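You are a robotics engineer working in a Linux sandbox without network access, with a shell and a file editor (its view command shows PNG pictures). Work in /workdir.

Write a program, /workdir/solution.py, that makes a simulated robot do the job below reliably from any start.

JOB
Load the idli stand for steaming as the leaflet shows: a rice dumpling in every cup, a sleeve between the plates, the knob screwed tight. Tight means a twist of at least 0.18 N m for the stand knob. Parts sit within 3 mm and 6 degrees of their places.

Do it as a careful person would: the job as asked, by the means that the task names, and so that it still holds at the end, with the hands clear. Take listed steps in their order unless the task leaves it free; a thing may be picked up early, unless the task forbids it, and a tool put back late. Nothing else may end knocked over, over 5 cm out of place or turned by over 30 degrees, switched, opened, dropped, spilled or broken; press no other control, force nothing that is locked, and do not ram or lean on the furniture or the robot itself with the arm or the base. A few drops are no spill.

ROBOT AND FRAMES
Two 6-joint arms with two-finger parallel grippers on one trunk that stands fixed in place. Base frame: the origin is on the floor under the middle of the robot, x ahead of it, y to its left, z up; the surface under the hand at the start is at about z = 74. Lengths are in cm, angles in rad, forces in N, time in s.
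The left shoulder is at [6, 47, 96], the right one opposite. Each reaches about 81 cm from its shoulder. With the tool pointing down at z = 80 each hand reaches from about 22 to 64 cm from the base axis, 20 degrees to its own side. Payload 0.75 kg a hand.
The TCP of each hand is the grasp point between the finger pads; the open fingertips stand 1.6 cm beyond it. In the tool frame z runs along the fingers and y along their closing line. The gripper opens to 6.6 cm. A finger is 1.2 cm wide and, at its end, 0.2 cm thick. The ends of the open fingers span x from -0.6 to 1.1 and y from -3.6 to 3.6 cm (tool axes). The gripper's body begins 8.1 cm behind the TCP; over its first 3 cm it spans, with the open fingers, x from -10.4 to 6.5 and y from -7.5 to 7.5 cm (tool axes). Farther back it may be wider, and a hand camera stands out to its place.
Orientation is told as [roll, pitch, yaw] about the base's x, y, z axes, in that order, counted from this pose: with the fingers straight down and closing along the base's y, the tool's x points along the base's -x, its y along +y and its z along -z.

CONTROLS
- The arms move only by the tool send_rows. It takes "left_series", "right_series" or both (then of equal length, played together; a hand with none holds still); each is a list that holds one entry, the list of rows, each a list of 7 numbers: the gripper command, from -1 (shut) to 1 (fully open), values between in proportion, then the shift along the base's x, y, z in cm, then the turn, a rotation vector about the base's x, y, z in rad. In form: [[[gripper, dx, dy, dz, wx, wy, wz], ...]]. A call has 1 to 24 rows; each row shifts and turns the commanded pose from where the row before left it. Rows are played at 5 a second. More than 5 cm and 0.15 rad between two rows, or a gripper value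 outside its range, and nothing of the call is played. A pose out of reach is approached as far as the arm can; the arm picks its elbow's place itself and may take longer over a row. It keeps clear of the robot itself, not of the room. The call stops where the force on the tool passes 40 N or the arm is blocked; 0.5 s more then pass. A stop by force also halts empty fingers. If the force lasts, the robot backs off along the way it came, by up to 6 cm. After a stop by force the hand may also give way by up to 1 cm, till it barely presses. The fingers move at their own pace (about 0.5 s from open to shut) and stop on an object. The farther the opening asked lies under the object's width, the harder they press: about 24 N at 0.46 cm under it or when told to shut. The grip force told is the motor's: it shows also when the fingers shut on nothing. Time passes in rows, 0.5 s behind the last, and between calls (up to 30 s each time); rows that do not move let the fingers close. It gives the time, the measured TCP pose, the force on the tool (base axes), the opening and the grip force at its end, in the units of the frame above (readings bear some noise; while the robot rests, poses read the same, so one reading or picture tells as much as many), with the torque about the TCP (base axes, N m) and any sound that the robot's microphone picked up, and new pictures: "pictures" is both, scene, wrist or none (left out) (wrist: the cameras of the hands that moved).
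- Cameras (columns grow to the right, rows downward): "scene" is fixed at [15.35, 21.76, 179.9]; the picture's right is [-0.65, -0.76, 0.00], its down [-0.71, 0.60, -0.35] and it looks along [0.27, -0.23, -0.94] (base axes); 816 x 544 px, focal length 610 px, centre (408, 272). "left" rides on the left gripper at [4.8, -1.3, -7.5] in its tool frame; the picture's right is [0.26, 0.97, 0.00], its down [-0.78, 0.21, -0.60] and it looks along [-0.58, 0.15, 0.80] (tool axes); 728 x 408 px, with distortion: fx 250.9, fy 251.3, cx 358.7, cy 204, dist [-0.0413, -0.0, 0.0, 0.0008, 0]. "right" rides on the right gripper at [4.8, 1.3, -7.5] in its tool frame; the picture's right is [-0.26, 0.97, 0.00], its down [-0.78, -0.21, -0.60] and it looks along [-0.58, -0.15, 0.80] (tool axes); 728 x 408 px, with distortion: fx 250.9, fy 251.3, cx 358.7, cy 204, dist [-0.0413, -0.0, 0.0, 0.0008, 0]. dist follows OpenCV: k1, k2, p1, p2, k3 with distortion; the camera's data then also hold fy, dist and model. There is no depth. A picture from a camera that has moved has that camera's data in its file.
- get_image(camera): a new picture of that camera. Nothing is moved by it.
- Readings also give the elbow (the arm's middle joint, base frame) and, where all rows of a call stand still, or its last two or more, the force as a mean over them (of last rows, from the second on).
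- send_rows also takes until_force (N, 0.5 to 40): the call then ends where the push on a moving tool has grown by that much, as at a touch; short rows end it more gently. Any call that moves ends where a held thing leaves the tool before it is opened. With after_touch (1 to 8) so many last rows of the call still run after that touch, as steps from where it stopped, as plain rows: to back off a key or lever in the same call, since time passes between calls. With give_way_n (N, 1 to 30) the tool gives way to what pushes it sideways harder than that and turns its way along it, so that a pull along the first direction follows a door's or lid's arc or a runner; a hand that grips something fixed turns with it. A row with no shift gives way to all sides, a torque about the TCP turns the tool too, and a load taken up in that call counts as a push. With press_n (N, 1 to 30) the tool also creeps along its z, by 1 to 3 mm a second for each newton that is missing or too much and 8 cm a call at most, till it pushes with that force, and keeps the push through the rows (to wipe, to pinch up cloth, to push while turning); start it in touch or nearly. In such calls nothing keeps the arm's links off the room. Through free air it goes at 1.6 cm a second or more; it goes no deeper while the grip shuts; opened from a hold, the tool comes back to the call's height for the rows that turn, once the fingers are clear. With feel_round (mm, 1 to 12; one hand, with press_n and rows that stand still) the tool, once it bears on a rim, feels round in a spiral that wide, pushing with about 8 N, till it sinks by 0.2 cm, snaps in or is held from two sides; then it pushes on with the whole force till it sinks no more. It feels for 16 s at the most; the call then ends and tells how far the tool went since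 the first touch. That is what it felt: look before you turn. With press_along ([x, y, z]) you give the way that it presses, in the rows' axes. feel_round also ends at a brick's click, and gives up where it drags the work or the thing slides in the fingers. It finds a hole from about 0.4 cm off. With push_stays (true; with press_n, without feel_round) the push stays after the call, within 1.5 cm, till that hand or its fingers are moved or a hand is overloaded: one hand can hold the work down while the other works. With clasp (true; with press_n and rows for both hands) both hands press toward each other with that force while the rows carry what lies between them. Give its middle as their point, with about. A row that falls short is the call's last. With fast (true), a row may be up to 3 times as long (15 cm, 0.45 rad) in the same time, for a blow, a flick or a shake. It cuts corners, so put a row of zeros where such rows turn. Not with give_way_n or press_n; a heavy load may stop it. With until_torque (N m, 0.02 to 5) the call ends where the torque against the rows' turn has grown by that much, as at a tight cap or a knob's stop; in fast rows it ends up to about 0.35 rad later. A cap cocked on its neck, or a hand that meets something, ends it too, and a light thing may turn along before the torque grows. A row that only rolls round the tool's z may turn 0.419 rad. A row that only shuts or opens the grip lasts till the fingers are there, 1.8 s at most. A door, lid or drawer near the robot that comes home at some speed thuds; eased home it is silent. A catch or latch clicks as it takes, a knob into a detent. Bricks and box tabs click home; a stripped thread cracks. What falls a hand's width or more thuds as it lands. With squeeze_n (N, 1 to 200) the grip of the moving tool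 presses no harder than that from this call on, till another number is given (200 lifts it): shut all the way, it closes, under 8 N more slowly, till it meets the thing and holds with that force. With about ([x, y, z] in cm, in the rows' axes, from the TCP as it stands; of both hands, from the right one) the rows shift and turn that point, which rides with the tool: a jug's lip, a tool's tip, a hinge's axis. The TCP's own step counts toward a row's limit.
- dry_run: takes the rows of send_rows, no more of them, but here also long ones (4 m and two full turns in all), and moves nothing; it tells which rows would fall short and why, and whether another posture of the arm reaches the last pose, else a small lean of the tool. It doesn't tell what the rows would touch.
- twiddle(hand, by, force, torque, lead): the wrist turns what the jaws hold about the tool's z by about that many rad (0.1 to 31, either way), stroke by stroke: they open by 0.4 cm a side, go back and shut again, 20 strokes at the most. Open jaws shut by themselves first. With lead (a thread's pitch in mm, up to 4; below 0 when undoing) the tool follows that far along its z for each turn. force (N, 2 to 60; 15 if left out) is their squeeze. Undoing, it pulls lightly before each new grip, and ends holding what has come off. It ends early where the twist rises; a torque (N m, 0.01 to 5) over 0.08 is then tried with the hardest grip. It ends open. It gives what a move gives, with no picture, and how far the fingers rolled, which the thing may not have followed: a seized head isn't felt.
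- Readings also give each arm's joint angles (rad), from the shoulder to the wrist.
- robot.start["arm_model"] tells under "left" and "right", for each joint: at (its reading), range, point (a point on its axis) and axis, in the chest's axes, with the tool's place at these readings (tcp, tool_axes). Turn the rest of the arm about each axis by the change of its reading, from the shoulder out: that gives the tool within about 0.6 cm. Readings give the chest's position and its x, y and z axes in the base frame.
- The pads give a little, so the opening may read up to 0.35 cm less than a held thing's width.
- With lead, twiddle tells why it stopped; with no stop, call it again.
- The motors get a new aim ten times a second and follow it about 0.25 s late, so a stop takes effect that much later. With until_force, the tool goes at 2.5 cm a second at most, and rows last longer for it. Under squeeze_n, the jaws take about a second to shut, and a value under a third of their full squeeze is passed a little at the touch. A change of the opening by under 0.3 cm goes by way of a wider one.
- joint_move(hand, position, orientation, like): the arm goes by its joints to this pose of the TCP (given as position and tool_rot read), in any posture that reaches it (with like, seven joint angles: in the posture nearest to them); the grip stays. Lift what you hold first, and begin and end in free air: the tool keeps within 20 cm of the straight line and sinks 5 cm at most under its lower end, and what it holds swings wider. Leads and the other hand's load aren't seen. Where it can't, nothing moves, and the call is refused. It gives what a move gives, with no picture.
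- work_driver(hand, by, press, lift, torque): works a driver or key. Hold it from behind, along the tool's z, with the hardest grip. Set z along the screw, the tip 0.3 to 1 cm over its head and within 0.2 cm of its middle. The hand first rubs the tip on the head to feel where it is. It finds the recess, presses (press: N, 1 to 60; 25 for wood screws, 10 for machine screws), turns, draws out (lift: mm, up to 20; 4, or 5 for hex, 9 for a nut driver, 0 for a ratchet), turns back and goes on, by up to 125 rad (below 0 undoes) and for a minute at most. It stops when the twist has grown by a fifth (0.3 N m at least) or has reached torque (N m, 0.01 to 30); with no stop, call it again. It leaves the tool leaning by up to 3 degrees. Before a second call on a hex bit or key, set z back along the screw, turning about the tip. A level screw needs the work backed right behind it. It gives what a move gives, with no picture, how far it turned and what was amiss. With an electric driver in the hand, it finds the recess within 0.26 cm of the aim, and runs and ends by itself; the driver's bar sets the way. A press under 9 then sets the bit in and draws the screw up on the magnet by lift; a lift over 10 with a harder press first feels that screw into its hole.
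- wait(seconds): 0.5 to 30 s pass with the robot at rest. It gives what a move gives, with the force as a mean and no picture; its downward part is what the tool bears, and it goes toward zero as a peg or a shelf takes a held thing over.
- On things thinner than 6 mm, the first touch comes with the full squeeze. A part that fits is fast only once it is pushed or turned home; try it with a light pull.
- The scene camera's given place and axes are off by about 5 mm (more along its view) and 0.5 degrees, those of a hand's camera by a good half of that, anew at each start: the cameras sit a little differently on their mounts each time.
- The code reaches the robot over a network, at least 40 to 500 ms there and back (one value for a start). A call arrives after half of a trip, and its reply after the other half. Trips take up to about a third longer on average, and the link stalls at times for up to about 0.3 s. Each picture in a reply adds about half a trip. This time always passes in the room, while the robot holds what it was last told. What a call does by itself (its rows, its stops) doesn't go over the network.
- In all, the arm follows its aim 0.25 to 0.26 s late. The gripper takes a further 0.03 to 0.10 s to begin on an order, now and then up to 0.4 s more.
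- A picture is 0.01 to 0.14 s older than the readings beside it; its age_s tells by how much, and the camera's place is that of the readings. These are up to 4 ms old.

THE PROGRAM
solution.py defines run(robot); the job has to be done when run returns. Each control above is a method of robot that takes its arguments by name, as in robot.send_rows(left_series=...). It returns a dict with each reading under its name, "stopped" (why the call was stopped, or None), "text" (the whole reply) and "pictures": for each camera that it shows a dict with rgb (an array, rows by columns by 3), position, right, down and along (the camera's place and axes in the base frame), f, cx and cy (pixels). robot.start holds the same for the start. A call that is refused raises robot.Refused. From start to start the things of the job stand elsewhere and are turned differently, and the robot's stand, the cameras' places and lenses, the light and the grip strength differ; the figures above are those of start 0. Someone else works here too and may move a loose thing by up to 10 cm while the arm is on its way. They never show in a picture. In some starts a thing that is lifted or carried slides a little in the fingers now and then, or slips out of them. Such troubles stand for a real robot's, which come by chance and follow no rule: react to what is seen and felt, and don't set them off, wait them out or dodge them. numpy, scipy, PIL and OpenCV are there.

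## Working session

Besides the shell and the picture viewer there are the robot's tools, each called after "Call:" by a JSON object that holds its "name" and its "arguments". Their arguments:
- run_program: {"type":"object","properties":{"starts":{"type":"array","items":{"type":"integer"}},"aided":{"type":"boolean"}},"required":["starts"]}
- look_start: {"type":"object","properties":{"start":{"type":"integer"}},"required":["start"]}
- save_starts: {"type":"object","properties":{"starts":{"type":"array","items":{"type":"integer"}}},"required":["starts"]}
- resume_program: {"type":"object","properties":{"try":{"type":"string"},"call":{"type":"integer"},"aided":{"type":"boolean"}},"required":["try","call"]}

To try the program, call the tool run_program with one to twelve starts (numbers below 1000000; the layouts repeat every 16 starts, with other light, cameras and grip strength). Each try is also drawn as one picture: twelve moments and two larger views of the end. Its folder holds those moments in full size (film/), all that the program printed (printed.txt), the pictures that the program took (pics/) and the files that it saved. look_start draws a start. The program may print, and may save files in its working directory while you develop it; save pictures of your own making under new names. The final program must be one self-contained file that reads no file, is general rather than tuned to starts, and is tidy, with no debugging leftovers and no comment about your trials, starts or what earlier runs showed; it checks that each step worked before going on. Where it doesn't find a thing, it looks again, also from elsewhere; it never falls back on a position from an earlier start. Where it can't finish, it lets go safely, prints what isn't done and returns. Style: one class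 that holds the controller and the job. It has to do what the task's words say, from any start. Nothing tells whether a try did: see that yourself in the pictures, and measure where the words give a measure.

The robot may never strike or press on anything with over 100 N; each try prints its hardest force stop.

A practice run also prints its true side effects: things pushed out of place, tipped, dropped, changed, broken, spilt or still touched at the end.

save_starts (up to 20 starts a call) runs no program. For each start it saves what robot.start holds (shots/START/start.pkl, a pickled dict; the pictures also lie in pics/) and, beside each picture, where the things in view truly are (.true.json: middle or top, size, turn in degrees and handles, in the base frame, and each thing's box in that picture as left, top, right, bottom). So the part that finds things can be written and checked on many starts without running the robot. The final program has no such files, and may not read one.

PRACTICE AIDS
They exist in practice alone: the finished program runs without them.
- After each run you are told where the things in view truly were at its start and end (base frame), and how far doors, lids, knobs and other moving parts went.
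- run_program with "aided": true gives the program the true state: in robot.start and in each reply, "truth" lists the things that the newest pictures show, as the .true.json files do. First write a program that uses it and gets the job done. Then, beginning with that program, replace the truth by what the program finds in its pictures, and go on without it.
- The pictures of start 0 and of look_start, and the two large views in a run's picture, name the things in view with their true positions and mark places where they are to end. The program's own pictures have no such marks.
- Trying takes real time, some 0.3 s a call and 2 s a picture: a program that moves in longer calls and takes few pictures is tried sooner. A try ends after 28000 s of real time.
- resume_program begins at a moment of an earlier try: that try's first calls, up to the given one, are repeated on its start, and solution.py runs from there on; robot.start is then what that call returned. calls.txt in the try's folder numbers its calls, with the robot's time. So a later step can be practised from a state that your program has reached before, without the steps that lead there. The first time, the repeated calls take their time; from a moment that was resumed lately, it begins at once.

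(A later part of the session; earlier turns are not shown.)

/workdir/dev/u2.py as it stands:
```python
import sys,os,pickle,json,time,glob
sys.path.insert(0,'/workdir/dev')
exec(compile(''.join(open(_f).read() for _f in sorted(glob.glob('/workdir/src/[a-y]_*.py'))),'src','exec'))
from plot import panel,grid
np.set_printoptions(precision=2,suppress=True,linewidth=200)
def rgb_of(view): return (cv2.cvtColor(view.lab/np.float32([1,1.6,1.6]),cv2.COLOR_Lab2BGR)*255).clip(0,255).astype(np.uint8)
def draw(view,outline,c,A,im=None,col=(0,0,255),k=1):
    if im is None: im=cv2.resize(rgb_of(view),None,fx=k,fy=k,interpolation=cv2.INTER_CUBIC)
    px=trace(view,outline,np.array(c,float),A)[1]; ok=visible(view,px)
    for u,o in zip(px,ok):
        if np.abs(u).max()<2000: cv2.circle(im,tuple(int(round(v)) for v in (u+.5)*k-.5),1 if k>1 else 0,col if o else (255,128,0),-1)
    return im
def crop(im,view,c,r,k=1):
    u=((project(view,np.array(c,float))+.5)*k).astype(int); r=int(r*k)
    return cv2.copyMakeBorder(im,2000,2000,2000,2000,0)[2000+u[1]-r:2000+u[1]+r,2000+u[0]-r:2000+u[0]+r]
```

View /workdir/runs/021_start2/film.png

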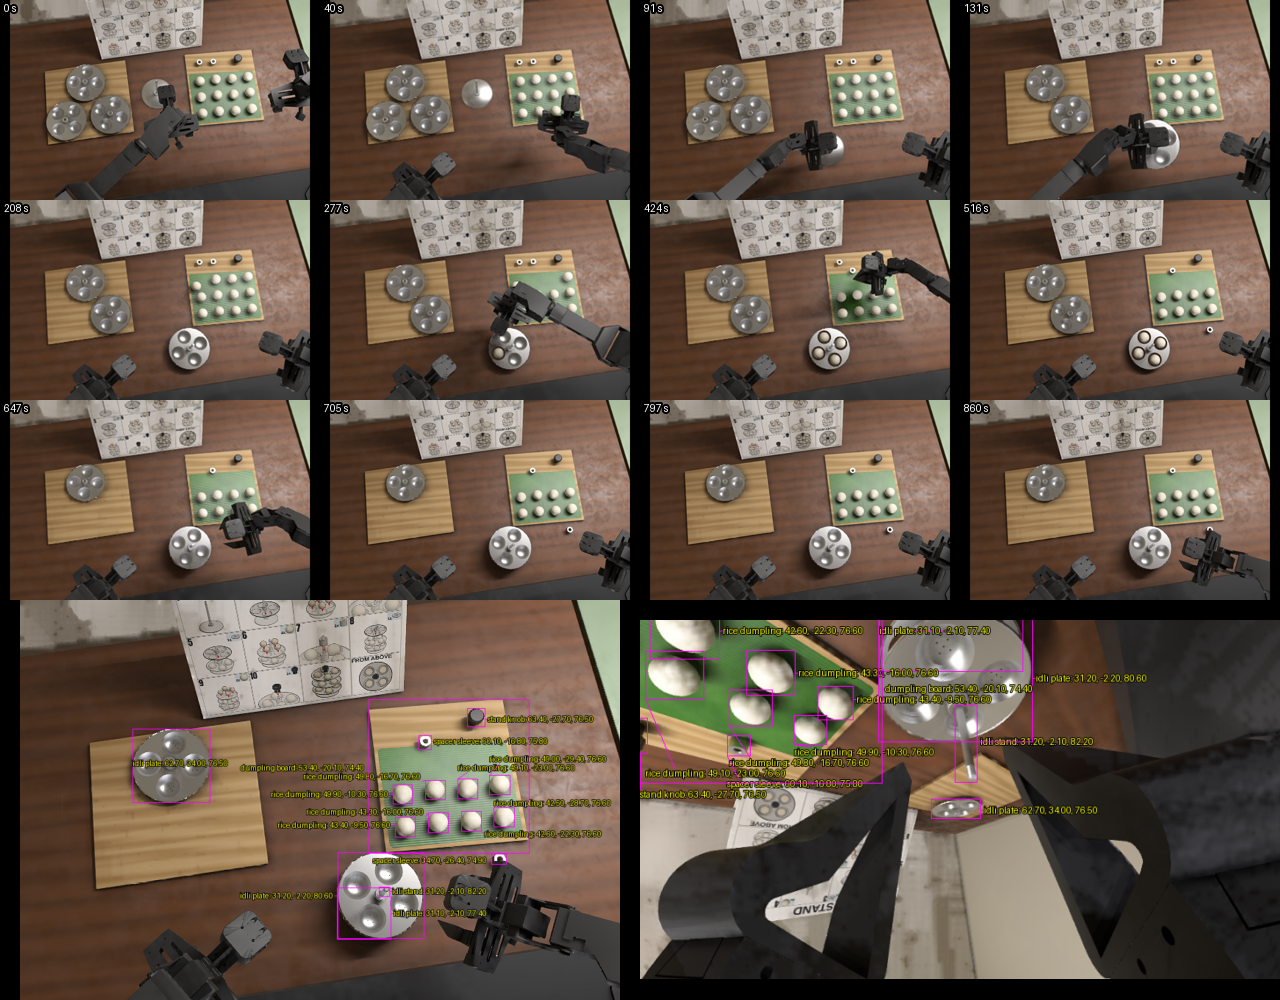

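```bash
cd /workdir && awk '/== #225/,/== #267/' runs/021_start2/log.txt | cut -c1-200; for s in 6 7 10 12; do echo "--- $s"; grep -B8 -m1 "Trouble: the stand is not" runs/021_start$s/log.txt | cut -c1-200; done
```

```text
== #225 t=440 add_sleeve
    #228 sleeve [ 64.18 -12.23  74.9 ] ('d', [-0.02, 0.14, -0.15], 'q 0.89 seen 1.00', [-0.1, -0.3, -0.0])
   took t=458.6 sleeve [ 64.17 -12.09  74.75] yaw 1 tilt 42 w 2.08 [(64.4, -12.4, 78.3, 86.0, 0), (60.1, -16.8, 75.8, 14.0, 0)]
    #237 sleeve [30.67 -8.88 93.46] ('d', [0.0, 0.04, 0.05], 'q 0.83 seen 0.48', [0.1, -0.6, 88.5])
    #237 plate [30.86 -2.18 75.8 ] None
    #237 plate [30.86 -2.18 75.8 ] None
T [('stand', 31.1, -2.2, 82.2, -120.0, 0), ('plate', 31.1, -2.2, 77.4, 60.0, 0), ('sleev', 30.9, -8.8, 94.6, 175.0, 1), ('dumpl', 32.4, -6.5, 77.7, 146.0, 0), ('dumpl', 29.8, 2.2, 77.7, 120.0, 0)]
Trouble: the stand is not where it was.
== #237 t=464 recover
    #252 plate [30.86 -2.18 75.8 ] ('d', [0.05, 0.07, -0.12], 'q 0.80 seen 1.00', [0.2, 0.1, 15.7])
    #254 plate [30.86 -2.18 75.8 ] ('d', [0.13, 0.12, -0.29], 'q 0.80 seen 0.63', [-0.4, -0.4, 16.2])
    #254 plate [30.86 -2.18 75.8 ] ('d', [-0.04, -0.0, -0.15], 'q 0.78 seen 0.64', [-0.0, -0.3, 15.9])
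    #254 dumpling [35.31 -0.8  75.76] ('d', [-0.06, 0.01, 0.04], 'q 0.76 seen 1.00', [0.0, -0.0, 0.0])
    #254 dumpling [29.73  2.27 75.76] ('d', [-0.09, -0.05, 0.04], 'q 0.91 seen 1.00', [-0.0, -0.0, 0.0])
    #254 dumpling [32.24 -6.38 75.76] ('d', [-0.01, -0.13, 0.1], 'q 0.82 seen 1.00', [0.0, -0.0, 0.0])
    #254 dumpling [26.66 -3.31 75.76] ('d', [-0.25, -0.06, 0.1], 'q 0.86 seen 1.00', [0.0, -0.0, 0.0])
    #254 sleeve [30.98 -2.05 78.71] None
T [('stand', 31.1, -2.2, 82.2, -120.0, 0), ('plate', 31.1, -2.2, 77.4, 60.0, 0), ('dumpl', 32.4, -6.5, 77.7, 146.0, 0), ('dumpl', 29.8, 2.2, 77.7, 120.0, 0)]
== #254 t=494 add_sleeve
    #258 sleeve [ 30. -22.  74.] None
T [('stand', 31.1, -2.2, 82.2, -120.0, 0), ('plate', 31.1, -2.2, 77.4, 60.0, 0), ('dumpl', 32.4, -6.5, 77.7, 146.0, 0), ('dumpl', 29.8, 2.2, 77.7, 120.0, 0)]
Trouble: the sleeve is not where it was.
== #258 t=504 recover
    #265 plate [30.98 -2.05 75.8 ] ('d', [-0.08, -0.05, -0.12], 'q 0.79 seen 1.00', [0.2, 0.1, 15.7])
    #267 plate [30.98 -2.05 75.8 ] ('d', [-0.13, -0.11, -0.18], 'q 0.80 seen 0.65', [-0.0, -0.4, 15.9])
    #267 plate [30.98 -2.05 75.8 ] ('d', [-0.13, -0.11, -0.18], 'q 0.80 seen 0.65', [-0.0, -0.4, 15.9])
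    #267 dumpling [29.62  2.16 75.87] ('d', [-0.05, 0.0, 0.02], 'q 0.84 seen 1.00', [-0.0, -0.0, 0.0])
    #267 dumpling [35.18 -0.93 75.87] ('d', [-0.03, 0.12, 0.03], 'q 0.78 seen 1.00', [-0.0, -0.0, 0.0])
    #267 dumpling [26.53 -3.4  75.87] ('d', [-0.14, 0.01, 0.06], 'q 0.87 seen 1.00', [-0.0, -0.0, 0.0])
    #267 dumpling [32.09 -6.49 75.87] ('d', [0.12, -0.02, 0.04], 'q 0.83 seen 1.00', [-0.0, 0.0, 0.0])
    #267 sleeve [30.85 -2.17 78.82] ('d', [-0.03, -0.02, -0.03], 'q 0.54 seen 1.00', [-0.0, -0.0, 0.0])
T [('stand', 31.1, -2.2, 82.2, -120.0, 0), ('plate', 31.1, -2.2, 77.4, 60.0, 0), ('dumpl', 32.4, -6.5, 77.7, 146.0, 0), ('dumpl', 29.8, 2.2, 77.7, 120.0, 0)]
== #267 t=521 add_plate
--- 6
T [('stand', 30.8, -2.2, 82.2, -105.0, 0), ('plate', 30.8, -2.3, 77.4, 61.0, 0), ('dumpl', 29.7, 2.0, 77.7, 54.0, 0), ('dumpl', 35.0, -0.9, 77.7, -67.0, 0)]
== #144 t=260 add_sleeve
    #151 sleeve [ 64.93 -13.51  74.74] ('d', [-0.09, -0.04, 0.06], 'q 0.89 seen 1.00', [-0.0, -0.2, -0.0])
   took t=279.4 sleeve [ 64.84 -13.55  74.8 ] yaw -0 tilt 42 w 2.09 [(64.9, -6.5, 75.8, 89.0, 0), (64.7, -13.5, 78.2, 89.0, 1)]
    #157 sleeve [30.84 -9.25 93.  ] ('d', [0.06, 0.14, -0.03], 'q 0.81 seen 0.50', [-2.1, 1.6, 89.3])
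    #157 plate [31.06 -2.25 75.8 ] None
    #157 plate [31.06 -2.25 75.8 ] None
T [('stand', 30.8, -2.2, 82.2, -105.0, 0), ('plate', 30.8, -2.3, 77.4, 61.0, 0), ('sleev', 30.7, -9.1, 94.1, 178.0, 1), ('dumpl', 29.7, 2.0, 77.7, 54.0, 0), ('dumpl', 35.0, -0.9, 77.7, -67.0, 0)]
Trouble: the stand is not where it was.
--- 7
   SHIFT #47 ('idli stand', 82) (31.6, -1.9, -137.0) -> (31.7, -2.1, -137.0) ['bring_stand', 'lower', 'carry']
    #53 plate [31.  -2.  75.8] None
    #53 stand [31. -2. 74.] None
    #55 plate [31.  -2.  75.8] None
    #55 stand [31. -2. 74.] None
    #57 plate [31.  -2.  75.8] None
    #57 stand [31. -2. 74.] None
T []
Trouble: the stand is not where it was.
--- 10
T [('stand', 31.2, -1.8, 82.2, -98.0, 0), ('plate', 31.2, -1.8, 77.4, 61.0, 0), ('dumpl', 26.9, -3.0, 77.7, 106.0, 0), ('dumpl', 30.1, 2.5, 77.7, 120.0, 0)]
== #160 t=282 add_sleeve
    #167 sleeve [ 62.9  -16.18  74.75] ('d', [-0.11, -0.11, 0.03], 'q 0.91 seen 1.00', [-0.0, 0.0, -0.0])
   took t=301.4 sleeve [ 62.79 -16.29  74.77] yaw -17 tilt 45 w 2.05 [(64.4, -7.7, 75.8, 89.0, 0), (62.8, -16.2, 78.1, 174.0, 1)]
    #174 sleeve [30.78 -8.98 92.86] ('d', [0.08, 0.03, -0.08], 'q 0.82 seen 0.50', [-1.0, 2.4, 105.0])
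    #174 plate [31.08 -1.87 75.8 ] None
    #174 plate [31.08 -1.87 75.8 ] None
T [('stand', 31.2, -1.8, 82.2, -98.0, 0), ('plate', 31.2, -1.8, 77.4, 61.0, 0), ('sleev', 31.0, -9.0, 94.0, -81.0, 0), ('dumpl', 26.9, -3.0, 77.7, 106.0, 0), ('dumpl', 30.1, 2.5, 77.7, 120.0, 0)]
Trouble: the stand is not where it was.
--- 12
   SHIFT #38 ('idli stand', 85) (31.5, -2.1, 75.0) -> (31.2, -2.2, 74.0) ['work', 'bring_stand', 'carry']
    #52 plate [31.  -2.  75.8] None
    #52 stand [31. -2. 74.] None
    #54 plate [31.  -2.  75.8] None
    #54 stand [31. -2. 74.] None
    #56 plate [31.  -2.  75.8] None
    #56 stand [31. -2. 74.] None
T [('stand', 26.5, 0.0, 82.2, 74.0, 0)]
Trouble: the stand is not where it was.
```

```bash
cd /workdir && python3 dev/show.py 021_start2 237,258,267 1 && cp dev/a.png dev/b.png && python3 dev/show.py 021_start6 157,555 1
```

```text
(no output)
```

View /workdir/dev/b.png

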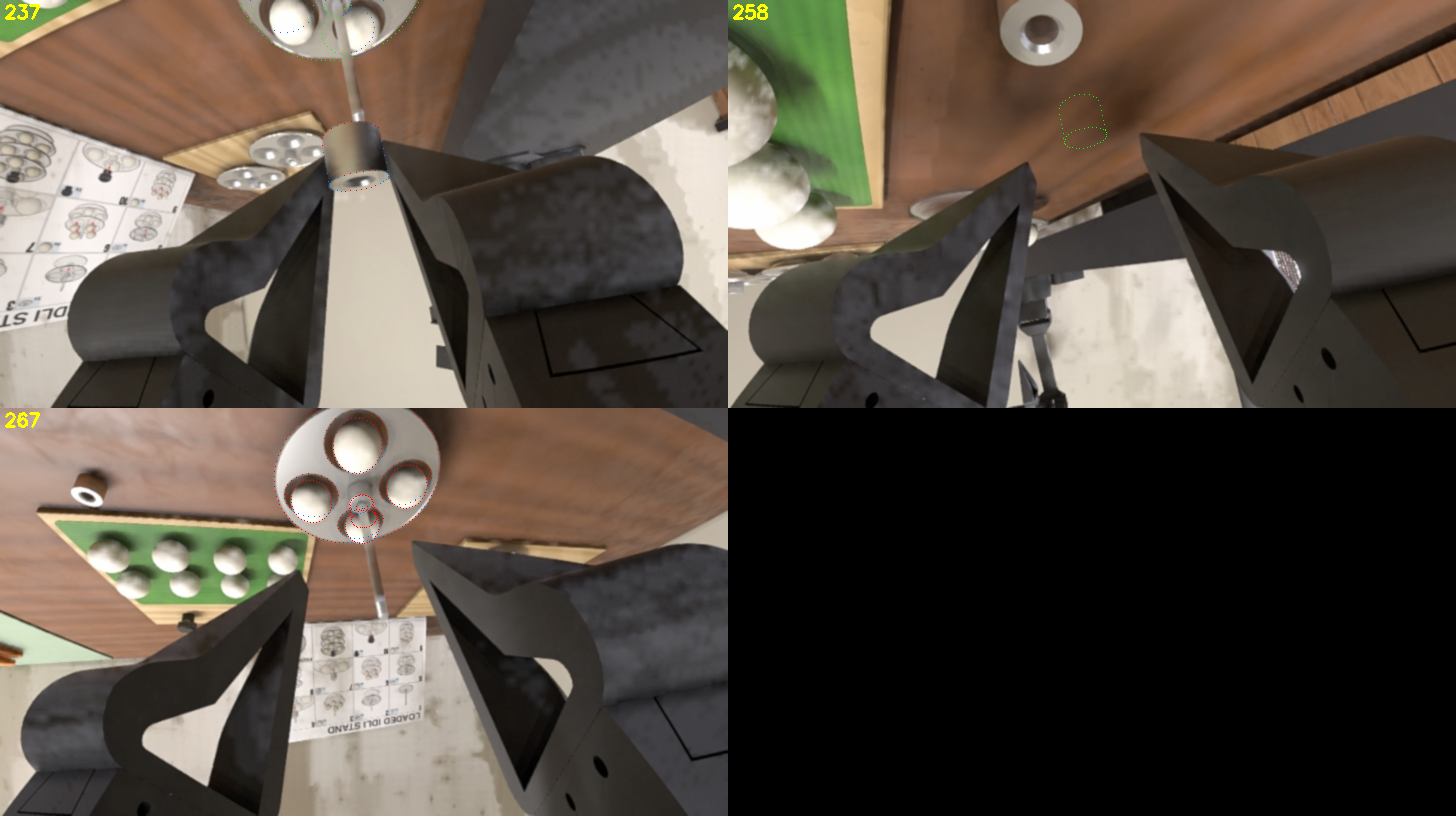

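View /workdir/dev/a.png

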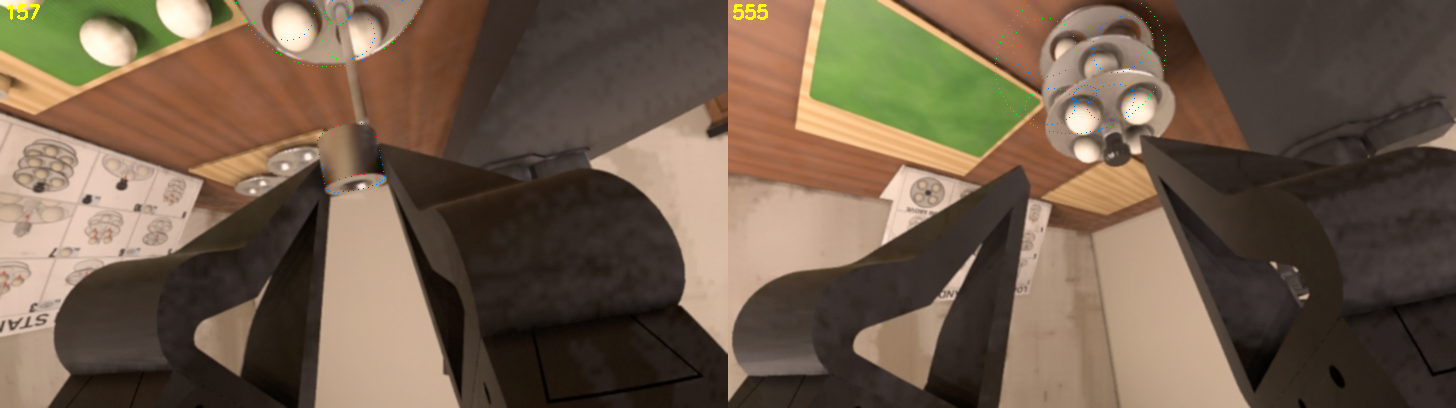

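```bash
cd /workdir && for s in 3 13 7; do echo "=== $s"; awk '/== .*add_knob/{f=1} f' runs/021_start$s/log.txt | grep -v "SHIFT.*plate\|^T " | sed -e "s/; the commanded pose is now the measured one//g" -e "s/\['stopped in.*//" | cut -c1-210 | head -42; done
```

```text
=== 3
== #436 t=736 add_knob
    #439 knob [ 68.15 -18.91  74.73] ('d', [-0.1, -0.11, 0.04], 'q 0.79 seen 1.00', [-0.1, 0.0, 0.0])
   took t=750.5 knob [ 68.05 -19.01  74.77] yaw 24 tilt 35 w 3.01 []
    #459 knob [ 30. -22.  74.] ('d', [0.34, 0.22, -0.34], 'q 0.68 seen 1.00', [-0.0, 0.0, -0.0])
   took t=777.9 knob [ 30.34 -21.78  73.66] yaw 0 tilt 0 w 3.0 []
    #468 knob [31.47 -2.53 91.36] ('d', [0.04, -0.07, 0.11], 'q 0.50 seen 0.66', [-0.9, 0.3, 89.2])
    #468 plate [31.42 -2.56 85.8 ] ('d', [-0.06, 0.01, -0.13], 'q 0.87 seen 0.47', [0.0, -0.2, 16.7])
    #468 plate [31.42 -2.56 85.8 ] ('d', [-0.06, 0.01, -0.13], 'q 0.87 seen 0.47', [0.0, -0.2, 16.7])
   PUSH #473 knob 0.6:[ 0.02 -0.08 -0.06][] -1.0:[-0.09  0.    0.21][]
   PUSHED True
   SHIFT #474 ('idli stand', 82) (30.8, -2.1, -82.0) -> (30.6, -1.9, -86.0) ['add_knob', 'start_thread', 'roll']
   roll #474 2.68 [31.11 -2.3  92.22] M 0.03 F [-1.7, -3.3, 1.0] None [] [(30.6, -1.9, 82.2, -86.0, 0)]
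   SHIFT #475 ('idli stand', 83) (30.8, -1.5, -83.0) -> (30.3, -2.0, -86.0) ['work', 'add_knob', 'start_thread']
   SHIFT #476 ('idli stand', 82) (30.6, -1.9, -86.0) -> (30.1, -2.0, -87.0) ['work', 'add_knob', 'start_thread']
   thread False
   SHIFT #477 ('idli stand', 85) (31.0, -1.6, -82.0) -> (30.4, -2.6, -87.0) ['work', 'add_knob', 'carry']
   SHIFT #478 ('idli stand', 84) (30.8, -1.5, -83.0) -> (30.1, -2.9, 46.0) ['add_knob', 'hover', 'travel']
   SHIFT #479 ('idli stand', 84) (30.1, -2.9, 46.0) -> (30.3, -2.9, 140.0) ['add_knob', 'hover', 'travel']
   SHIFT #480 ('idli stand', 83) (30.3, -2.0, -86.0) -> (30.5, -2.5, 141.0) ['work', 'add_knob', 'carry']
  #483 send_rows stopped in row 5 (right hand): the arm was blocked 
   SHIFT #483 ('idli stand', 83) (30.5, -2.5, 141.0) -> (30.7, -2.4, 141.0) ['work', 'add_knob', 'carry']
Trouble: the right arm was stopped.
== #483 t=814 recover
   SHIFT #488 ('idli stand', 83) (30.7, -2.4, 141.0) -> (30.3, -3.0, 141.0) ['recover', 'free', 'jump']
  #489 send_rows stopped in row 19 (right hand): the force on the tool passed its limit at 43 N (the readings are from after the stop) 
Trouble: the right arm was stopped.
== #489 t=823 recover
  #495 send_rows stopped in row 4 (right hand): the force on the tool passed its limit at 40 N (the readings are from after the stop) 
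Trouble: the right arm was stopped.
== #495 t=829 recover
    #503 plate [31.36 -2.54 85.8 ] None
    #505 plate [31.36 -2.54 85.8 ] None
    #505 plate [31.36 -2.54 85.8 ] None
    #507 plate [31.36 -2.54 85.8 ] None
    #507 plate [31.36 -2.54 85.8 ] None
    #509 plate [31.36 -2.54 85.8 ] None
    #509 plate [31.36 -2.54 85.8 ] None
Trouble: the stand is not where it was.
== #509 t=847 recover
    #515 plate [31.36 -2.54 85.8 ] None
    #517 plate [31.36 -2.54 85.8 ] None
    #517 plate [31.36 -2.54 85.8 ] None
=== 13
== #521 t=978 add_knob
    #524 knob [ 64.41 -29.81  74.55] ('d', [0.01, -0.04, 0.02], 'q 0.73 seen 1.00', [-0.1, 0.1, 0.0])
   took t=994.3 knob [ 64.42 -29.86  74.57] yaw -14 tilt 25 w 2.98 [(65.2, -29.5, 79.0, 88.0, 1)]
    #543 knob [ 30. -22.  74.] ('d', [-0.14, 0.32, -0.45], 'q 0.64 seen 1.00', [-0.1, -0.0, -0.0])
   took t=1023.8 knob [ 29.86 -21.68  73.55] yaw 0 tilt 0 w 2.95 [(30.6, -21.4, 78.6, 60.0, 0)]
    #552 knob [30.86 -2.17 91.44] ('d', [-0.02, -0.07, 0.18], 'q 0.47 seen 0.62', [0.4, 0.6, 90.4])
    #552 plate [30.91 -2.08 85.8 ] ('d', [-0.07, -0.08, -0.14], 'q 0.83 seen 0.43', [0.1, 0.0, 16.5])
    #552 plate [30.91 -2.08 85.8 ] ('d', [-0.07, -0.08, -0.14], 'q 0.83 seen 0.43', [0.1, -0.0, 16.5])
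   PUSH #556 knob 0.6:[ 0.03  0.03 -0.08][array([ 0.1, -0.1])] -1.0:[-0.02  0.12  0.4 ][array([0.1, 0. ])]
   PUSHED True
   SHIFT #557 ('idli stand', 82) (31.6, -1.7, -99.0) -> (31.6, -1.6, -101.0) ['add_knob', 'start_thread', 'roll']
   roll #557 2.69 [30.84 -2.04 92.19] M 0.06 F [-1.5, -1.4, 6.7] None [(31.6, -1.6, 91.3, -82.0, 0)] [(31.6, -1.6, 82.2, -101.0, 0)]
   SHIFT #558 ('idli stand', 83) (31.8, -1.4, -99.0) -> (31.3, -1.8, -101.0) ['work', 'add_knob', 'start_thread']
   SHIFT #559 ('idli stand', 82) (31.6, -1.6, -101.0) -> (31.2, -1.6, -104.0) ['work', 'add_knob', 'start_thread']
   thread False
   SHIFT #560 ('idli stand', 85) (31.6, -1.3, -99.0) -> (31.2, -2.0, -104.0) ['work', 'add_knob', 'carry']
   SHIFT #561 ('idli stand', 84) (31.7, -1.4, -99.0) -> (31.1, -2.5, 28.0) ['add_knob', 'hover', 'travel']
   SHIFT #562 ('idli stand', 84) (31.1, -2.5, 28.0) -> (31.4, -2.7, 127.0) ['add_knob', 'hover', 'travel']
   SHIFT #563 ('idli stand', 83) (31.3, -1.8, -101.0) -> (31.4, -2.1, 128.0) ['work', 'add_knob', 'carry']
  #566 send_rows stopped in row 4 (right hand): the arm was blocked 
   SHIFT #566 ('idli stand', 82) (31.2, -1.6, -104.0) -> (31.6, -2.4, 128.0) ['work', 'add_knob', 'carry']
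Trouble: the right arm was stopped.
== #566 t=1063 recover
   SHIFT #571 ('idli stand', 83) (31.4, -2.1, 128.0) -> (31.2, -2.9, 128.0) ['recover', 'free', 'jump']
  #572 send_rows stopped in row 19 (right hand): the force on the tool passed its limit at 44 N (the readings are from after the stop) 
Trouble: the right arm was stopped.
== #572 t=1074 recover
  #578 send_rows stopped in row 3 (right hand): the force on the tool passed its limit at 40 N (the readings are from after the stop) 
Trouble: the right arm was stopped.
== #578 t=1080 recover
  #584 send_rows stopped in row 5 (right hand): the force on the tool passed its limit at 46 N (the readings are from after the stop) 
Trouble: the right arm was stopped.
== #584 t=1088 recover
    #592 plate [30.84 -2.16 85.8 ] None
    #594 plate [30.84 -2.16 85.8 ] None
    #594 plate [30.84 -2.16 85.8 ] None
    #596 plate [30.84 -2.16 85.8 ] None
    #596 plate [30.84 -2.16 85.8 ] None
    #598 plate [30.84 -2.16 85.8 ] None
    #598 plate [30.84 -2.16 85.8 ] None
Trouble: the stand is not where it was.
== #598 t=1108 recover
=== 7
== #429 t=712 add_knob
    #432 knob [ 65.28 -26.42  74.72] ('d', [-0.01, -0.02, 0.05], 'q 0.75 seen 1.00', [-0.0, 0.0, 0.0])
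   took t=727.0 knob [ 65.27 -26.44  74.77] yaw 19 tilt 25 w 2.98 []
    #451 knob [ 30. -22.  74.] ('d', [0.27, 0.46, -0.1], 'q 0.66 seen 1.00', [0.0, 0.0, -0.0])
   took t=750.5 knob [ 30.27 -21.54  73.9 ] yaw 0 tilt 0 w 3.0 []
    #458 knob [31.38 -2.58 91.44] None
    #458 knob [31.67 -2.86 91.47] ('d', [-0.1, -0.35, 0.68], 'q 0.40 seen 0.61', [-10.2, 0.2, 88.9])
    #458 plate [31.4  -2.48 85.8 ] ('d', [0.13, -0.01, 0.11], 'q 0.92 seen 0.39', [-0.2, 0.2, 14.7])
    #458 plate [31.4  -2.48 85.8 ] ('d', [0.13, -0.01, 0.11], 'q 0.92 seen 0.39', [-0.2, 0.2, 14.7])
   PUSH #461 knob 0.6:[-0.    0.03 -0.06][] -1.0:[-0.07  0.37  1.35][]
   PUSHED False
   thread False
    #465 knob [31.58 -2.44 91.46] None
    #465 knob [31.85 -2.71 91.55] None
    #465 knob [31.29 -2.16 91.43] None
    #465 plate [31.53 -2.48 85.8 ] ('d', [0.0, 0.04, 0.1], 'q 0.88 seen 0.40', [-0.3, 0.0, 14.7])
    #465 plate [31.53 -2.48 85.8 ] ('d', [0.0, 0.04, 0.1], 'q 0.88 seen 0.40', [-0.3, 0.0, 14.7])
   PUSH #470 knob 0.6:[-0.03 -0.03 -0.18][] -1.0:[-0.06  0.34  1.24][]
   PUSHED False
   thread False
    #475 knob [31.42 -2.38 91.48] None
    #475 knob [31.7  -2.65 91.58] None
    #475 knob [31.14 -2.1  91.45] ('d', [0.41, -0.07, 0.07], 'q 0.64 seen 0.61', [2.2, -0.5, 89.0])
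    #475 plate [31.54 -2.45 85.8 ] ('d', [-0.01, 0.03, 0.11], 'q 0.85 seen 0.42', [-0.3, 0.1, 14.7])
    #475 plate [31.54 -2.45 85.8 ] ('d', [-0.01, 0.03, 0.11], 'q 0.86 seen 0.42', [-0.3, 0.1, 14.7])
   PUSH #480 knob 0.6:[0.15 0.05 0.11][] -1.0:[0.01 0.06 1.11][]
   PUSHED False
   thread False
    #484 knob [31.54 -2.49 91.57] None
    #484 knob [31.82 -2.77 91.59] None
    #484 knob [31.26 -2.21 91.62] None
    #484 plate [31.53 -2.42 85.8 ] ('d', [-0.0, -0.02, 0.09], 'q 0.83 seen 0.40', [-0.2, 0.1, 14.6])
    #484 plate [31.53 -2.42 85.8 ] ('d', [-0.0, -0.02, 0.09], 'q 0.83 seen 0.40', [-0.2, 0.1, 14.6])
   PUSH #489 knob 0.6:[-0.04 -0.14 -0.12][] -1.0:[0.13 0.1  1.13][]
   PUSHED False
   thread False
    #493 knob [31.51 -2.47 91.6 ] None
    #493 knob [31.8  -2.75 91.62] ('d', [0.09, 0.01, 0.23], 'q 0.45 seen 0.62', [-7.9, -1.3, 88.9])
    #493 plate [31.53 -2.44 85.8 ] ('d', [0.0, -0.01, 0.1], 'q 0.84 seen 0.39', [-0.2, 0.2, 14.7])
    #493 plate [31.53 -2.44 85.8 ] ('d', [0.0, -0.01, 0.1], 'q 0.84 seen 0.39', [-0.2, 0.2, 14.7])
   PUSH #497 knob 0.6:[-0.05  0.02 -0.  ][] -1.0:[-0.6   0.62  0.65][]
   PUSHED False
```

```bash
cd /workdir && for s in 6 8 12; do echo "=== $s"; awk '/== .*tighten/{f=1} f' runs/021_start$s/log.txt | grep -v "SHIFT.*plate\|^T \|^    #.*dumpling" | sed -e "s/; the commanded pose is now the measured one//g" -e "s/\['stopped in.*//" -e "s/stopped in row \([0-9]*\) (right hand): the torque grew by the amount asked/TQ\1/" | cut -c1-170 | head -52; done
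```

```text
=== 6
== #483 t=821 tighten
    #487 plate [30.85 -2.48 85.8 ] ('d', [-0.43, 0.13, -0.06], 'q 0.70 seen 0.46', [0.2, -0.0, 14.6])
    #487 plate [30.85 -2.48 85.8 ] ('d', [-0.43, 0.13, -0.06], 'q 0.64 seen 0.45', [0.2, -0.0, 14.6])
   SHIFT #491 ('idli stand', 82) (30.4, -2.2, -107.0) -> (30.1, -2.1, -109.0) ['work', 'tighten', 'roll']
   roll #491 2.69 [30.34 -2.27 92.65] M 0.04 F [-0.6, 1.2, -0.4] None [(30.2, -2.1, 91.2, -152.0, 0)] [(30.1, -2.1, 82.2, -109.0, 0)]
   roll #493 -2.69 [30.49 -2.25 92.58] M -0.03 F [1.8, 3.2, 0.1] None [(30.1, -2.1, 91.2, -152.0, 0)] [(30.1, -2.1, 82.2, -110.0, 0)]
   SHIFT #496 ('idli stand', 82) (30.1, -2.1, -109.0) -> (30.1, -2.4, -107.0) ['work', 'tighten', 'roll']
   roll #496 2.68 [30.3  -2.49 92.25] M 0.05 F [0.0, -1.1, -2.6] None [(30.1, -2.4, 91.1, -100.0, 0)] [(30.1, -2.4, 82.2, -107.0, 0)]
   roll #498 -2.69 [30.35 -2.42 92.43] M -0.01 F [-0.4, -0.6, -0.6] None [(30.1, -2.4, 91.1, -100.0, 0)] [(30.1, -2.4, 82.2, -107.0, 0)]
   SHIFT #501 ('idli stand', 82) (30.1, -2.4, -107.0) -> (29.9, -2.4, -110.0) ['work', 'tighten', 'roll']
   roll #501 2.68 [30.15 -2.22 92.27] M 0.04 F [-1.2, 0.5, -2.5] None [(30.0, -2.5, 91.0, -47.0, 0)] [(29.9, -2.4, 82.2, -110.0, 0)]
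   roll #503 -2.70 [30.41 -2.38 92.43] M -0.01 F [-0.2, 0.8, -0.3] None [(29.9, -2.4, 91.0, -48.0, 0)] [(29.9, -2.4, 82.2, -110.0, 0)]
   SHIFT #506 ('idli stand', 82) (29.9, -2.4, -110.0) -> (30.2, -2.7, -126.0) ['work', 'tighten', 'roll']
   roll #506 2.69 [30.44 -2.44 92.28] M 0.03 F [1.9, 0.2, -0.9] None [(30.2, -2.7, 90.9, 4.0, 0)] [(30.2, -2.7, 82.2, -126.0, 0)]
   roll #508 -2.68 [30.38 -2.35 92.33] M -0.01 F [-0.7, 0.0, -0.2] None [(30.2, -2.7, 90.9, 26.0, 0)] [(30.2, -2.7, 82.2, -126.0, 0)]
   SHIFT #511 ('idli stand', 82) (30.2, -2.7, -126.0) -> (30.2, -2.6, -144.0) ['work', 'tighten', 'roll']
   roll #511 2.69 [30.39 -2.43 92.02] M 0.01 F [1.3, 1.5, 0.3] None [(30.2, -2.6, 90.8, 78.0, 0)] [(30.2, -2.6, 82.2, -144.0, 0)]
   roll #513 -2.69 [30.44 -2.35 92.01] M -0.01 F [0.6, 1.8, -0.7] None [(30.2, -2.6, 90.8, 78.0, 0)] [(30.2, -2.6, 82.2, -144.0, 0)]
   SHIFT #516 ('idli stand', 82) (30.2, -2.6, -144.0) -> (29.9, -2.5, -150.0) ['work', 'tighten', 'roll']
   roll #516 2.69 [30.16 -2.41 91.87] M 0.03 F [-1.4, -0.9, -4.9] None [(30.0, -2.6, 90.7, 131.0, 0)] [(29.9, -2.5, 82.2, -150.0, 0)]
   roll #518 -2.68 [30.34 -2.39 91.96] M 0.0 F [0.2, 0.3, -1.5] None [(29.9, -2.5, 90.7, 131.0, 0)] [(29.9, -2.5, 82.2, -150.0, 0)]
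   SHIFT #521 ('idli stand', 82) (29.9, -2.5, -150.0) -> (30.1, -2.7, -174.0) ['work', 'tighten', 'roll']
   roll #521 2.69 [30.39 -2.34 91.94] M 0.05 F [2.4, 1.2, 0.8] None [(30.1, -2.7, 90.6, -176.0, 0)] [(30.1, -2.7, 82.2, -174.0, 0)]
   roll #523 -2.69 [30.4  -2.34 91.99] M 0.01 F [1.9, 2.9, -0.1] None [(30.1, -2.7, 90.6, -177.0, 0)] [(30.1, -2.7, 82.2, -174.0, 0)]
  #526 send_rows TQ4 
   SHIFT #526 ('idli stand', 82) (30.1, -2.7, -174.0) -> (29.6, -1.9, 157.0) ['work', 'tighten', 'roll']
   roll #526 -1.67 [30.16 -2.18 91.87] M -0.18 F [1.3, 3.0, 0.4] TQ4 [(29.6, -1.9, 90.6, 126.0, 0)] [(29.6, -1.9, 82.2, 157.0, 0)]
   roll #528 -1.69 [30.16 -2.18 91.87] M -0.01 F [0.5, 0.3, 0.3] None [(29.6, -1.9, 90.6, 126.0, 0)] [(29.6, -1.9, 82.2, 157.0, 0)]
  #532 send_rows stopped in row 5 (right hand): the held thing left the tool 
   SHIFT #532 ('idli stand', 82) (29.6, -1.9, 157.0) -> (29.1, -1.5, 159.0) ['work', 'tighten', 'roll']
   SLIP 916.6 [21.7, 25.54, 101.44] [30.65, -2.85, 93.03]
   roll #532 -1.54 [30.79 -2.73 92.9 ] M 0.0 F [1.1, 0.7, 0.7] stopped in row 5 (right hand): the held thing left the tool [(29.1, -1.5, 90.6, 130.0, 0)] [(29.1, -1.5, 82
    #539 plate [30.43 -2.35 85.8 ] ('d', [-1.22, 0.79, -0.04], 'q 0.77 seen 0.42', [0.2, -0.2, 10.2])
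    #539 plate [30.43 -2.35 85.8 ] ('d', [-1.22, 0.79, -0.04], 'q 0.78 seen 0.42', [0.2, -0.2, 10.2])
    #539 knob [29.21 -1.56 89.36] ('d', [0.08, 0.02, -0.63], 'q 0.84 seen 1.00', [0.1, 0.1, 0.0])
    #541 plate [29.21 -1.56 85.8 ] ('d', [0.04, -0.11, -0.0], 'q 0.87 seen 0.56', [0.1, 0.2, 9.8])
    #541 plate [29.21 -1.56 85.8 ] ('d', [0.05, -0.11, -0.0], 'q 0.87 seen 0.56', [0.1, 0.2, 9.8])
    #543 plate [29.25 -1.67 85.8 ] ('d', [-0.05, 0.04, -0.0], 'q 0.86 seen 0.44', [0.1, -0.1, 9.9])
    #543 plate [29.25 -1.67 85.8 ] ('d', [-0.04, 0.04, -0.0], 'q 0.86 seen 0.43', [0.1, -0.1, 9.9])
Trouble: the knob is not tight yet.
== #543 t=936 recover
    #549 plate [29.21 -1.64 85.8 ] ('d', [-2.22, -7.47, 0.01], 'q 0.57 seen 0.32', [0.1, -0.1, 56.8])
    #551 plate [26.99 -9.11 85.8 ] None
    #551 plate [26.99 -9.11 85.8 ] None
    #553 plate [26.99 -9.11 85.8 ] None
    #553 plate [26.99 -9.11 85.8 ] None
    #555 plate [26.99 -9.11 85.8 ] None
    #555 plate [26.99 -9.11 85.8 ] None
Trouble: the stand is not where it was.
== #555 t=954 recover
    #561 plate [26.99 -9.11 85.8 ] ('d', [-0.01, -0.03, 0.02], 'q 0.53 seen 0.31', [0.1, -0.1, 57.1])
    #563 plate [26.99 -9.11 85.8 ] None
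=== 8
== #441 t=899 tighten
    #445 plate [31.25 -2.26 85.8 ] ('d', [-0.32, -0.25, 0.15], 'q 0.79 seen 0.45', [0.2, 0.1, 16.6])
    #445 plate [31.25 -2.26 85.8 ] ('d', [-0.32, -0.25, 0.15], 'q 0.71 seen 0.45', [0.2, 0.1, 16.6])
   roll #450 2.69 [30.95 -2.52 92.65] M 0.04 F [0.9, 0.8, 0.8] None [] [(31.1, -2.5, 82.2, -111.0, 0)]
   roll #452 -2.69 [30.97 -2.37 92.95] M -0.01 F [1.6, 1.4, 0.3] None [] [(31.2, -2.5, 82.2, -112.0, 0)]
   roll #455 2.70 [31.05 -2.59 92.49] M 0.03 F [0.9, -0.6, 0.8] None [] [(31.2, -2.5, 82.2, -112.0, 0)]
   roll #457 -2.69 [30.99 -2.55 92.54] M 0.0 F [-1.0, -1.6, -0.8] None [] [(31.2, -2.5, 82.2, -112.0, 0)]
   SHIFT #460 ('idli stand', 82) (31.2, -2.4, -111.0) -> (31.0, -2.5, -115.0) ['work', 'tighten', 'roll']
   roll #460 2.69 [30.91 -2.59 92.35] M 0.01 F [-2.0, -2.4, -5.3] None [] [(31.0, -2.5, 82.2, -115.0, 0)]
   roll #462 -2.69 [30.97 -2.53 92.47] M 0.0 F [-1.3, -2.1, -0.9] None [] [(31.0, -2.5, 82.2, -115.0, 0)]
   SHIFT #465 ('idli stand', 82) (31.0, -2.5, -115.0) -> (31.0, -2.6, -118.0) ['work', 'tighten', 'roll']
   roll #465 2.69 [30.89 -2.71 92.12] M 0.03 F [-2.1, -4.3, -4.3] None [] [(31.0, -2.6, 82.2, -118.0, 0)]
   roll #467 -2.69 [31.04 -2.51 92.43] M -0.02 F [0.1, -0.4, -0.4] None [] [(31.0, -2.6, 82.2, -118.0, 0)]
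   SHIFT #470 ('idli stand', 82) (31.0, -2.6, -118.0) -> (31.2, -2.7, -122.0) ['work', 'tighten', 'roll']
   roll #470 2.69 [31.04 -2.49 92.2 ] M 0.03 F [1.7, 1.3, 0.4] None [] [(31.2, -2.7, 82.2, -122.0, 0)]
   roll #472 -2.70 [31.02 -2.49 92.31] M 0.02 F [1.6, 1.1, 0.2] None [] [(31.2, -2.7, 82.2, -122.0, 0)]
   SHIFT #475 ('idli stand', 82) (31.2, -2.7, -122.0) -> (31.0, -2.5, -125.0) ['work', 'tighten', 'roll']
   roll #475 2.68 [30.88 -2.48 92.1 ] M 0.03 F [-2.1, -0.9, -3.3] None [] [(31.0, -2.5, 82.2, -125.0, 0)]
   roll #477 -2.69 [30.98 -2.46 92.3 ] M 0.0 F [0.2, 1.3, 0.4] None [] [(31.0, -2.5, 82.2, -125.0, 0)]
   SHIFT #480 ('idli stand', 82) (31.0, -2.5, -125.0) -> (31.0, -2.6, 179.0) ['work', 'tighten', 'roll']
   roll #480 2.67 [30.88 -2.49 91.99] M 0.15 F [0.2, 0.6, 0.4] None [] [(31.0, -2.6, 82.2, 179.0, 0)]
   roll #482 -2.69 [30.98 -2.43 92.15] M 0.03 F [0.4, 1.5, 0.0] None [] [(31.0, -2.6, 82.2, 179.0, 0)]
  #485 send_rows TQ2 
   SHIFT #485 ('idli stand', 82) (31.0, -2.6, 179.0) -> (31.0, -2.5, 174.0) ['work', 'tighten', 'roll']
   roll #485 -2.62 [31.09 -2.47 92.07] M -0.12 F [-0.3, 3.9, 1.1] TQ2 [] [(31.0, -2.5, 82.2, 174.0, 0)]
   roll #487 -2.63 [31.09 -2.48 92.06] M 0.02 F [0.8, 1.1, -0.5] None [] [(31.0, -2.5, 82.2, 174.0, 0)]
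  #491 send_rows TQ7 
   SHIFT #491 ('idli stand', 82) (31.0, -2.5, 174.0) -> (31.0, -2.7, 173.0) ['work', 'tighten', 'roll']
   roll #491 -2.25 [31.2  -2.66 93.02] M -0.16 F [0.3, 0.9, 2.5] TQ7 [] [(31.0, -2.7, 82.2, 173.0, 0)]
    #498 plate [30.93 -2.51 85.8 ] ('d', [-0.0, -0.11, 0.01], 'q 0.59 seen 0.55', [-0.1, 0.5, 17.7])
    #498 plate [30.93 -2.51 85.8 ] ('d', [-0.19, -0.24, 0.12], 'q 0.76 seen 0.53', [0.3, 0.2, 31.3])
    #498 knob [30.74 -2.74 89.52] ('d', [0.06, -0.05, -0.49], 'q 0.87 seen 1.00', [0.0, 0.0, -0.0])
    #500 plate [30.74 -2.74 85.8 ] ('d', [0.0, -0.07, 0.1], 'q 0.87 seen 0.48', [0.0, 0.1, 31.4])
    #500 plate [30.74 -2.74 85.8 ] ('d', [0.0, -0.07, 0.1], 'q 0.87 seen 0.48', [0.0, 0.1, 31.4])
== #500 t=1030 end
=== 12
== #552 t=1017 tighten
    #556 plate [31.35 -2.14 85.8 ] ('d', [-0.2, -0.4, -0.18], 'q 0.90 seen 0.45', [0.0, -0.1, 17.8])
    #556 plate [31.35 -2.14 85.8 ] ('d', [-0.2, -0.4, -0.17], 'q 0.90 seen 0.45', [0.0, -0.1, 17.8])
   roll #560 2.69 [31.14 -2.55 92.76] M 0.07 F [-1.7, 0.1, -2.1] None [(31.1, -2.7, 91.2, -112.0, 0)] [(31.1, -2.7, 82.2, 90.0, 0)]
   roll #562 -2.70 [31.17 -2.46 92.72] M -0.01 F [0.1, 1.9, -0.6] None [(31.0, -2.7, 91.2, -113.0, 0)] [(31.0, -2.7, 82.2, 90.0, 0)]
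   roll #565 2.69 [31.09 -2.54 92.39] M 0.03 F [-0.8, -2.0, -3.6] None [(31.0, -2.8, 91.1, -61.0, 0)] [(31.0, -2.8, 82.2, 91.0, 0)]
   roll #567 -2.69 [31.17 -2.54 92.47] M -0.04 F [0.9, 1.8, -0.1] None [(31.0, -2.7, 91.1, -61.0, 0)] [(31.0, -2.7, 82.2, 91.0, 0)]
   SHIFT #570 ('idli stand', 82) (31.1, -2.7, 91.0) -> (30.9, -2.7, 89.0) ['work', 'tighten', 'roll']
   roll #570 2.69 [31.   -2.52 92.32] M 0.05 F [-0.1, 0.4, -1.1] None [(30.9, -2.8, 91.1, -9.0, 1)] [(30.9, -2.7, 82.2, 89.0, 1)]
   roll #572 -2.69 [31.14 -2.45 92.39] M 0.03 F [1.9, 2.7, 0.9] None [(30.9, -2.6, 91.0, -9.0, 0)] [(30.9, -2.6, 82.2, 89.0, 0)]
   SHIFT #575 ('idli stand', 82) (30.9, -2.7, 89.0) -> (31.1, -2.8, 88.0) ['work', 'tighten', 'roll']
   roll #575 2.69 [31.05 -2.66 92.23] M 0.03 F [0.2, -0.2, -4.2] None [(31.0, -2.9, 91.0, 43.0, 1)] [(31.1, -2.8, 82.3, 88.0, 1)]
   roll #577 -2.69 [31.1  -2.55 92.44] M -0.03 F [0.8, 2.0, 0.0] None [(31.1, -2.7, 90.9, 42.0, 0)] [(31.1, -2.7, 82.2, 87.0, 0)]
   roll #580 2.69 [31.15 -2.54 92.26] M 0.04 F [0.1, 2.3, -1.1] None [(31.1, -2.7, 90.8, 95.0, 0)] [(31.1, -2.7, 82.2, 87.0, 0)]
   roll #582 -2.69 [31.12 -2.55 92.32] M 0.02 F [2.4, 1.7, 0.0] None [(31.1, -2.7, 90.8, 95.0, 0)] [(31.1, -2.7, 82.2, 87.0, 0)]
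   roll #585 2.69 [31.13 -2.73 91.92] M 0.04 F [-0.2, -0.4, -3.3] None [(31.1, -2.8, 90.7, 147.0, 0)] [(31.1, -2.8, 82.2, 87.0, 0)]
   roll #587 -2.69 [31.13 -2.59 92.  ] M 0.03 F [1.5, 0.6, -0.2] None [(31.1, -2.8, 90.7, 147.0, 0)] [(31.1, -2.8, 82.2, 87.0, 0)]
  #590 send_rows TQ13 
   SHIFT #590 ('idli stand', 82) (31.1, -2.8, 88.0) -> (31.2, -2.8, 65.0) ['work', 'tighten', 'roll']
   roll #590 1.91 [31.19 -2.57 92.03] M -0.11 F [0.2, 0.1, 4.6] TQ13 [(31.2, -2.8, 90.6, -118.0, 0)] [(31.2, -2.8, 82.2, 65.0, 0)]
   roll #592 0.78 [31.01 -2.66 92.35] M -0.04 F [-2.0, -4.0, -0.7] None [(31.2, -2.8, 90.6, -118.0, 0)] [(31.2, -2.8, 82.2, 65.0, 0)]
  #595 send_rows stopped in row 4 (right hand): the held thing left the tool 
   SHIFT #595 ('idli stand', 82) (31.2, -2.8, 65.0) -> (31.1, -2.1, 64.0) ['<module>', 'work', 'tighten']
   SLIP 1109.7 [20.54, 24.14, 101.07] [31.91, -3.69, 93.57]
Trouble: the right arm was stopped.
== #595 t=1110 recover
    #603 plate [31.15 -2.54 85.8 ] ('d', [0.02, 0.77, -0.07], 'q 0.65 seen 1.00', [0.1, 0.1, 81.0])
    #605 plate [31.15 -2.54 85.8 ] ('d', [0.15, 0.88, -0.21], 'q 0.65 seen 0.48', [-0.4, 0.1, 18.8])
    #605 plate [31.15 -2.54 85.8 ] ('d', [0.16, 0.89, -0.24], 'q 0.72 seen 0.53', [-0.2, 0.2, 80.0])
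    #605 knob [31.31 -1.65 89.16] ('d', [-0.04, -0.06, -0.52], 'q 0.93 seen 1.00', [0.1, 0.0, 0.0])
== #605 t=1124 tighten
    #608 plate [31.31 -1.65 85.8 ] ('d', [-0.06, -0.2, -0.16], 'q 0.88 seen 0.46', [0.0, -0.1, -8.9])
    #608 plate [31.31 -1.65 85.8 ] ('d', [-0.06, -0.2, -0.16], 'q 0.88 seen 0.46', [-0.1, -0.1, 81.1])
  #612 send_rows TQ2 
   roll #612 0.09 [31.23 -1.75 91.82] M -0.14 F [0.2, 2.2, 2.0] TQ2 [(31.1, -2.1, 90.6, -123.0, 0)] []
   roll #614 0.08 [31.23 -1.76 91.81] M -0.03 F [1.5, 2.5, -0.7] None [(31.1, -2.1, 90.6, -123.0, 0)] []
   roll #618 1.65 [31.33 -1.76 92.85] M 0.01 F [-3.4, -5.9, -14.8] None [(31.1, -1.9, 90.7, 147.0, 1)] []
    #624 plate [31.26 -1.84 85.8 ] ('d', [0.38, -0.08, -0.16], 'q 0.85 seen 0.46', [-0.0, -0.2, -14.9])
    #624 plate [31.26 -1.84 85.8 ] ('d', [0.38, -0.08, -0.16], 'q 0.86 seen 0.46', [-0.2, -0.1, 75.1])
    #624 knob [31.64 -1.93 89.24] ('d', [-0.02, 0.05, -0.49], 'q 0.89 seen 1.00', [0.0, -0.0, 0.0])
Trouble: the knob is not tight yet.
== #624 t=1156 recover
    #630 plate [31.64 -1.93 85.8 ] ('d', [0.03, 0.02, -0.05], 'q 0.67 seen 1.00', [0.1, 0.0, 74.8])
    #632 plate [31.64 -1.93 85.8 ] ('d', [-0.03, 0.04, -0.16], 'q 0.86 seen 0.48', [-0.0, -0.2, -14.9])
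    #632 plate [31.64 -1.93 85.8 ] ('d', [-0.03, 0.04, -0.16], 'q 0.86 seen 0.48', [-0.2, -0.2, 75.1])
    #632 knob [31.61 -1.89 89.24] ('d', [-0.02, 0.06, -0.49], 'q 0.89 seen 1.00', [-0.1, -0.0, -0.0])
== #632 t=1168 tighten
    #635 plate [31.61 -1.89 85.8 ] ('d', [0.11, -0.06, -0.17], 'q 0.87 seen 0.51', [-0.0, -0.0, -15.1])
    #635 plate [31.61 -1.89 85.8 ] ('d', [0.11, -0.06, -0.16], 'q 0.87 seen 0.51', [-0.0, -0.0, 74.9])
  #639 send_rows TQ2 
   roll #639 0.13 [31.61 -1.95 91.95] M -0.16 F [0.0, 1.8, 2.7] TQ2 [(31.5, -2.1, 90.6, 141.0, 0)] []
   roll #641 0.12 [31.6  -1.96 91.93] M -0.01 F [0.4, 2.1, 0.1] None [(31.5, -2.1, 90.6, 141.0, 0)] []
```

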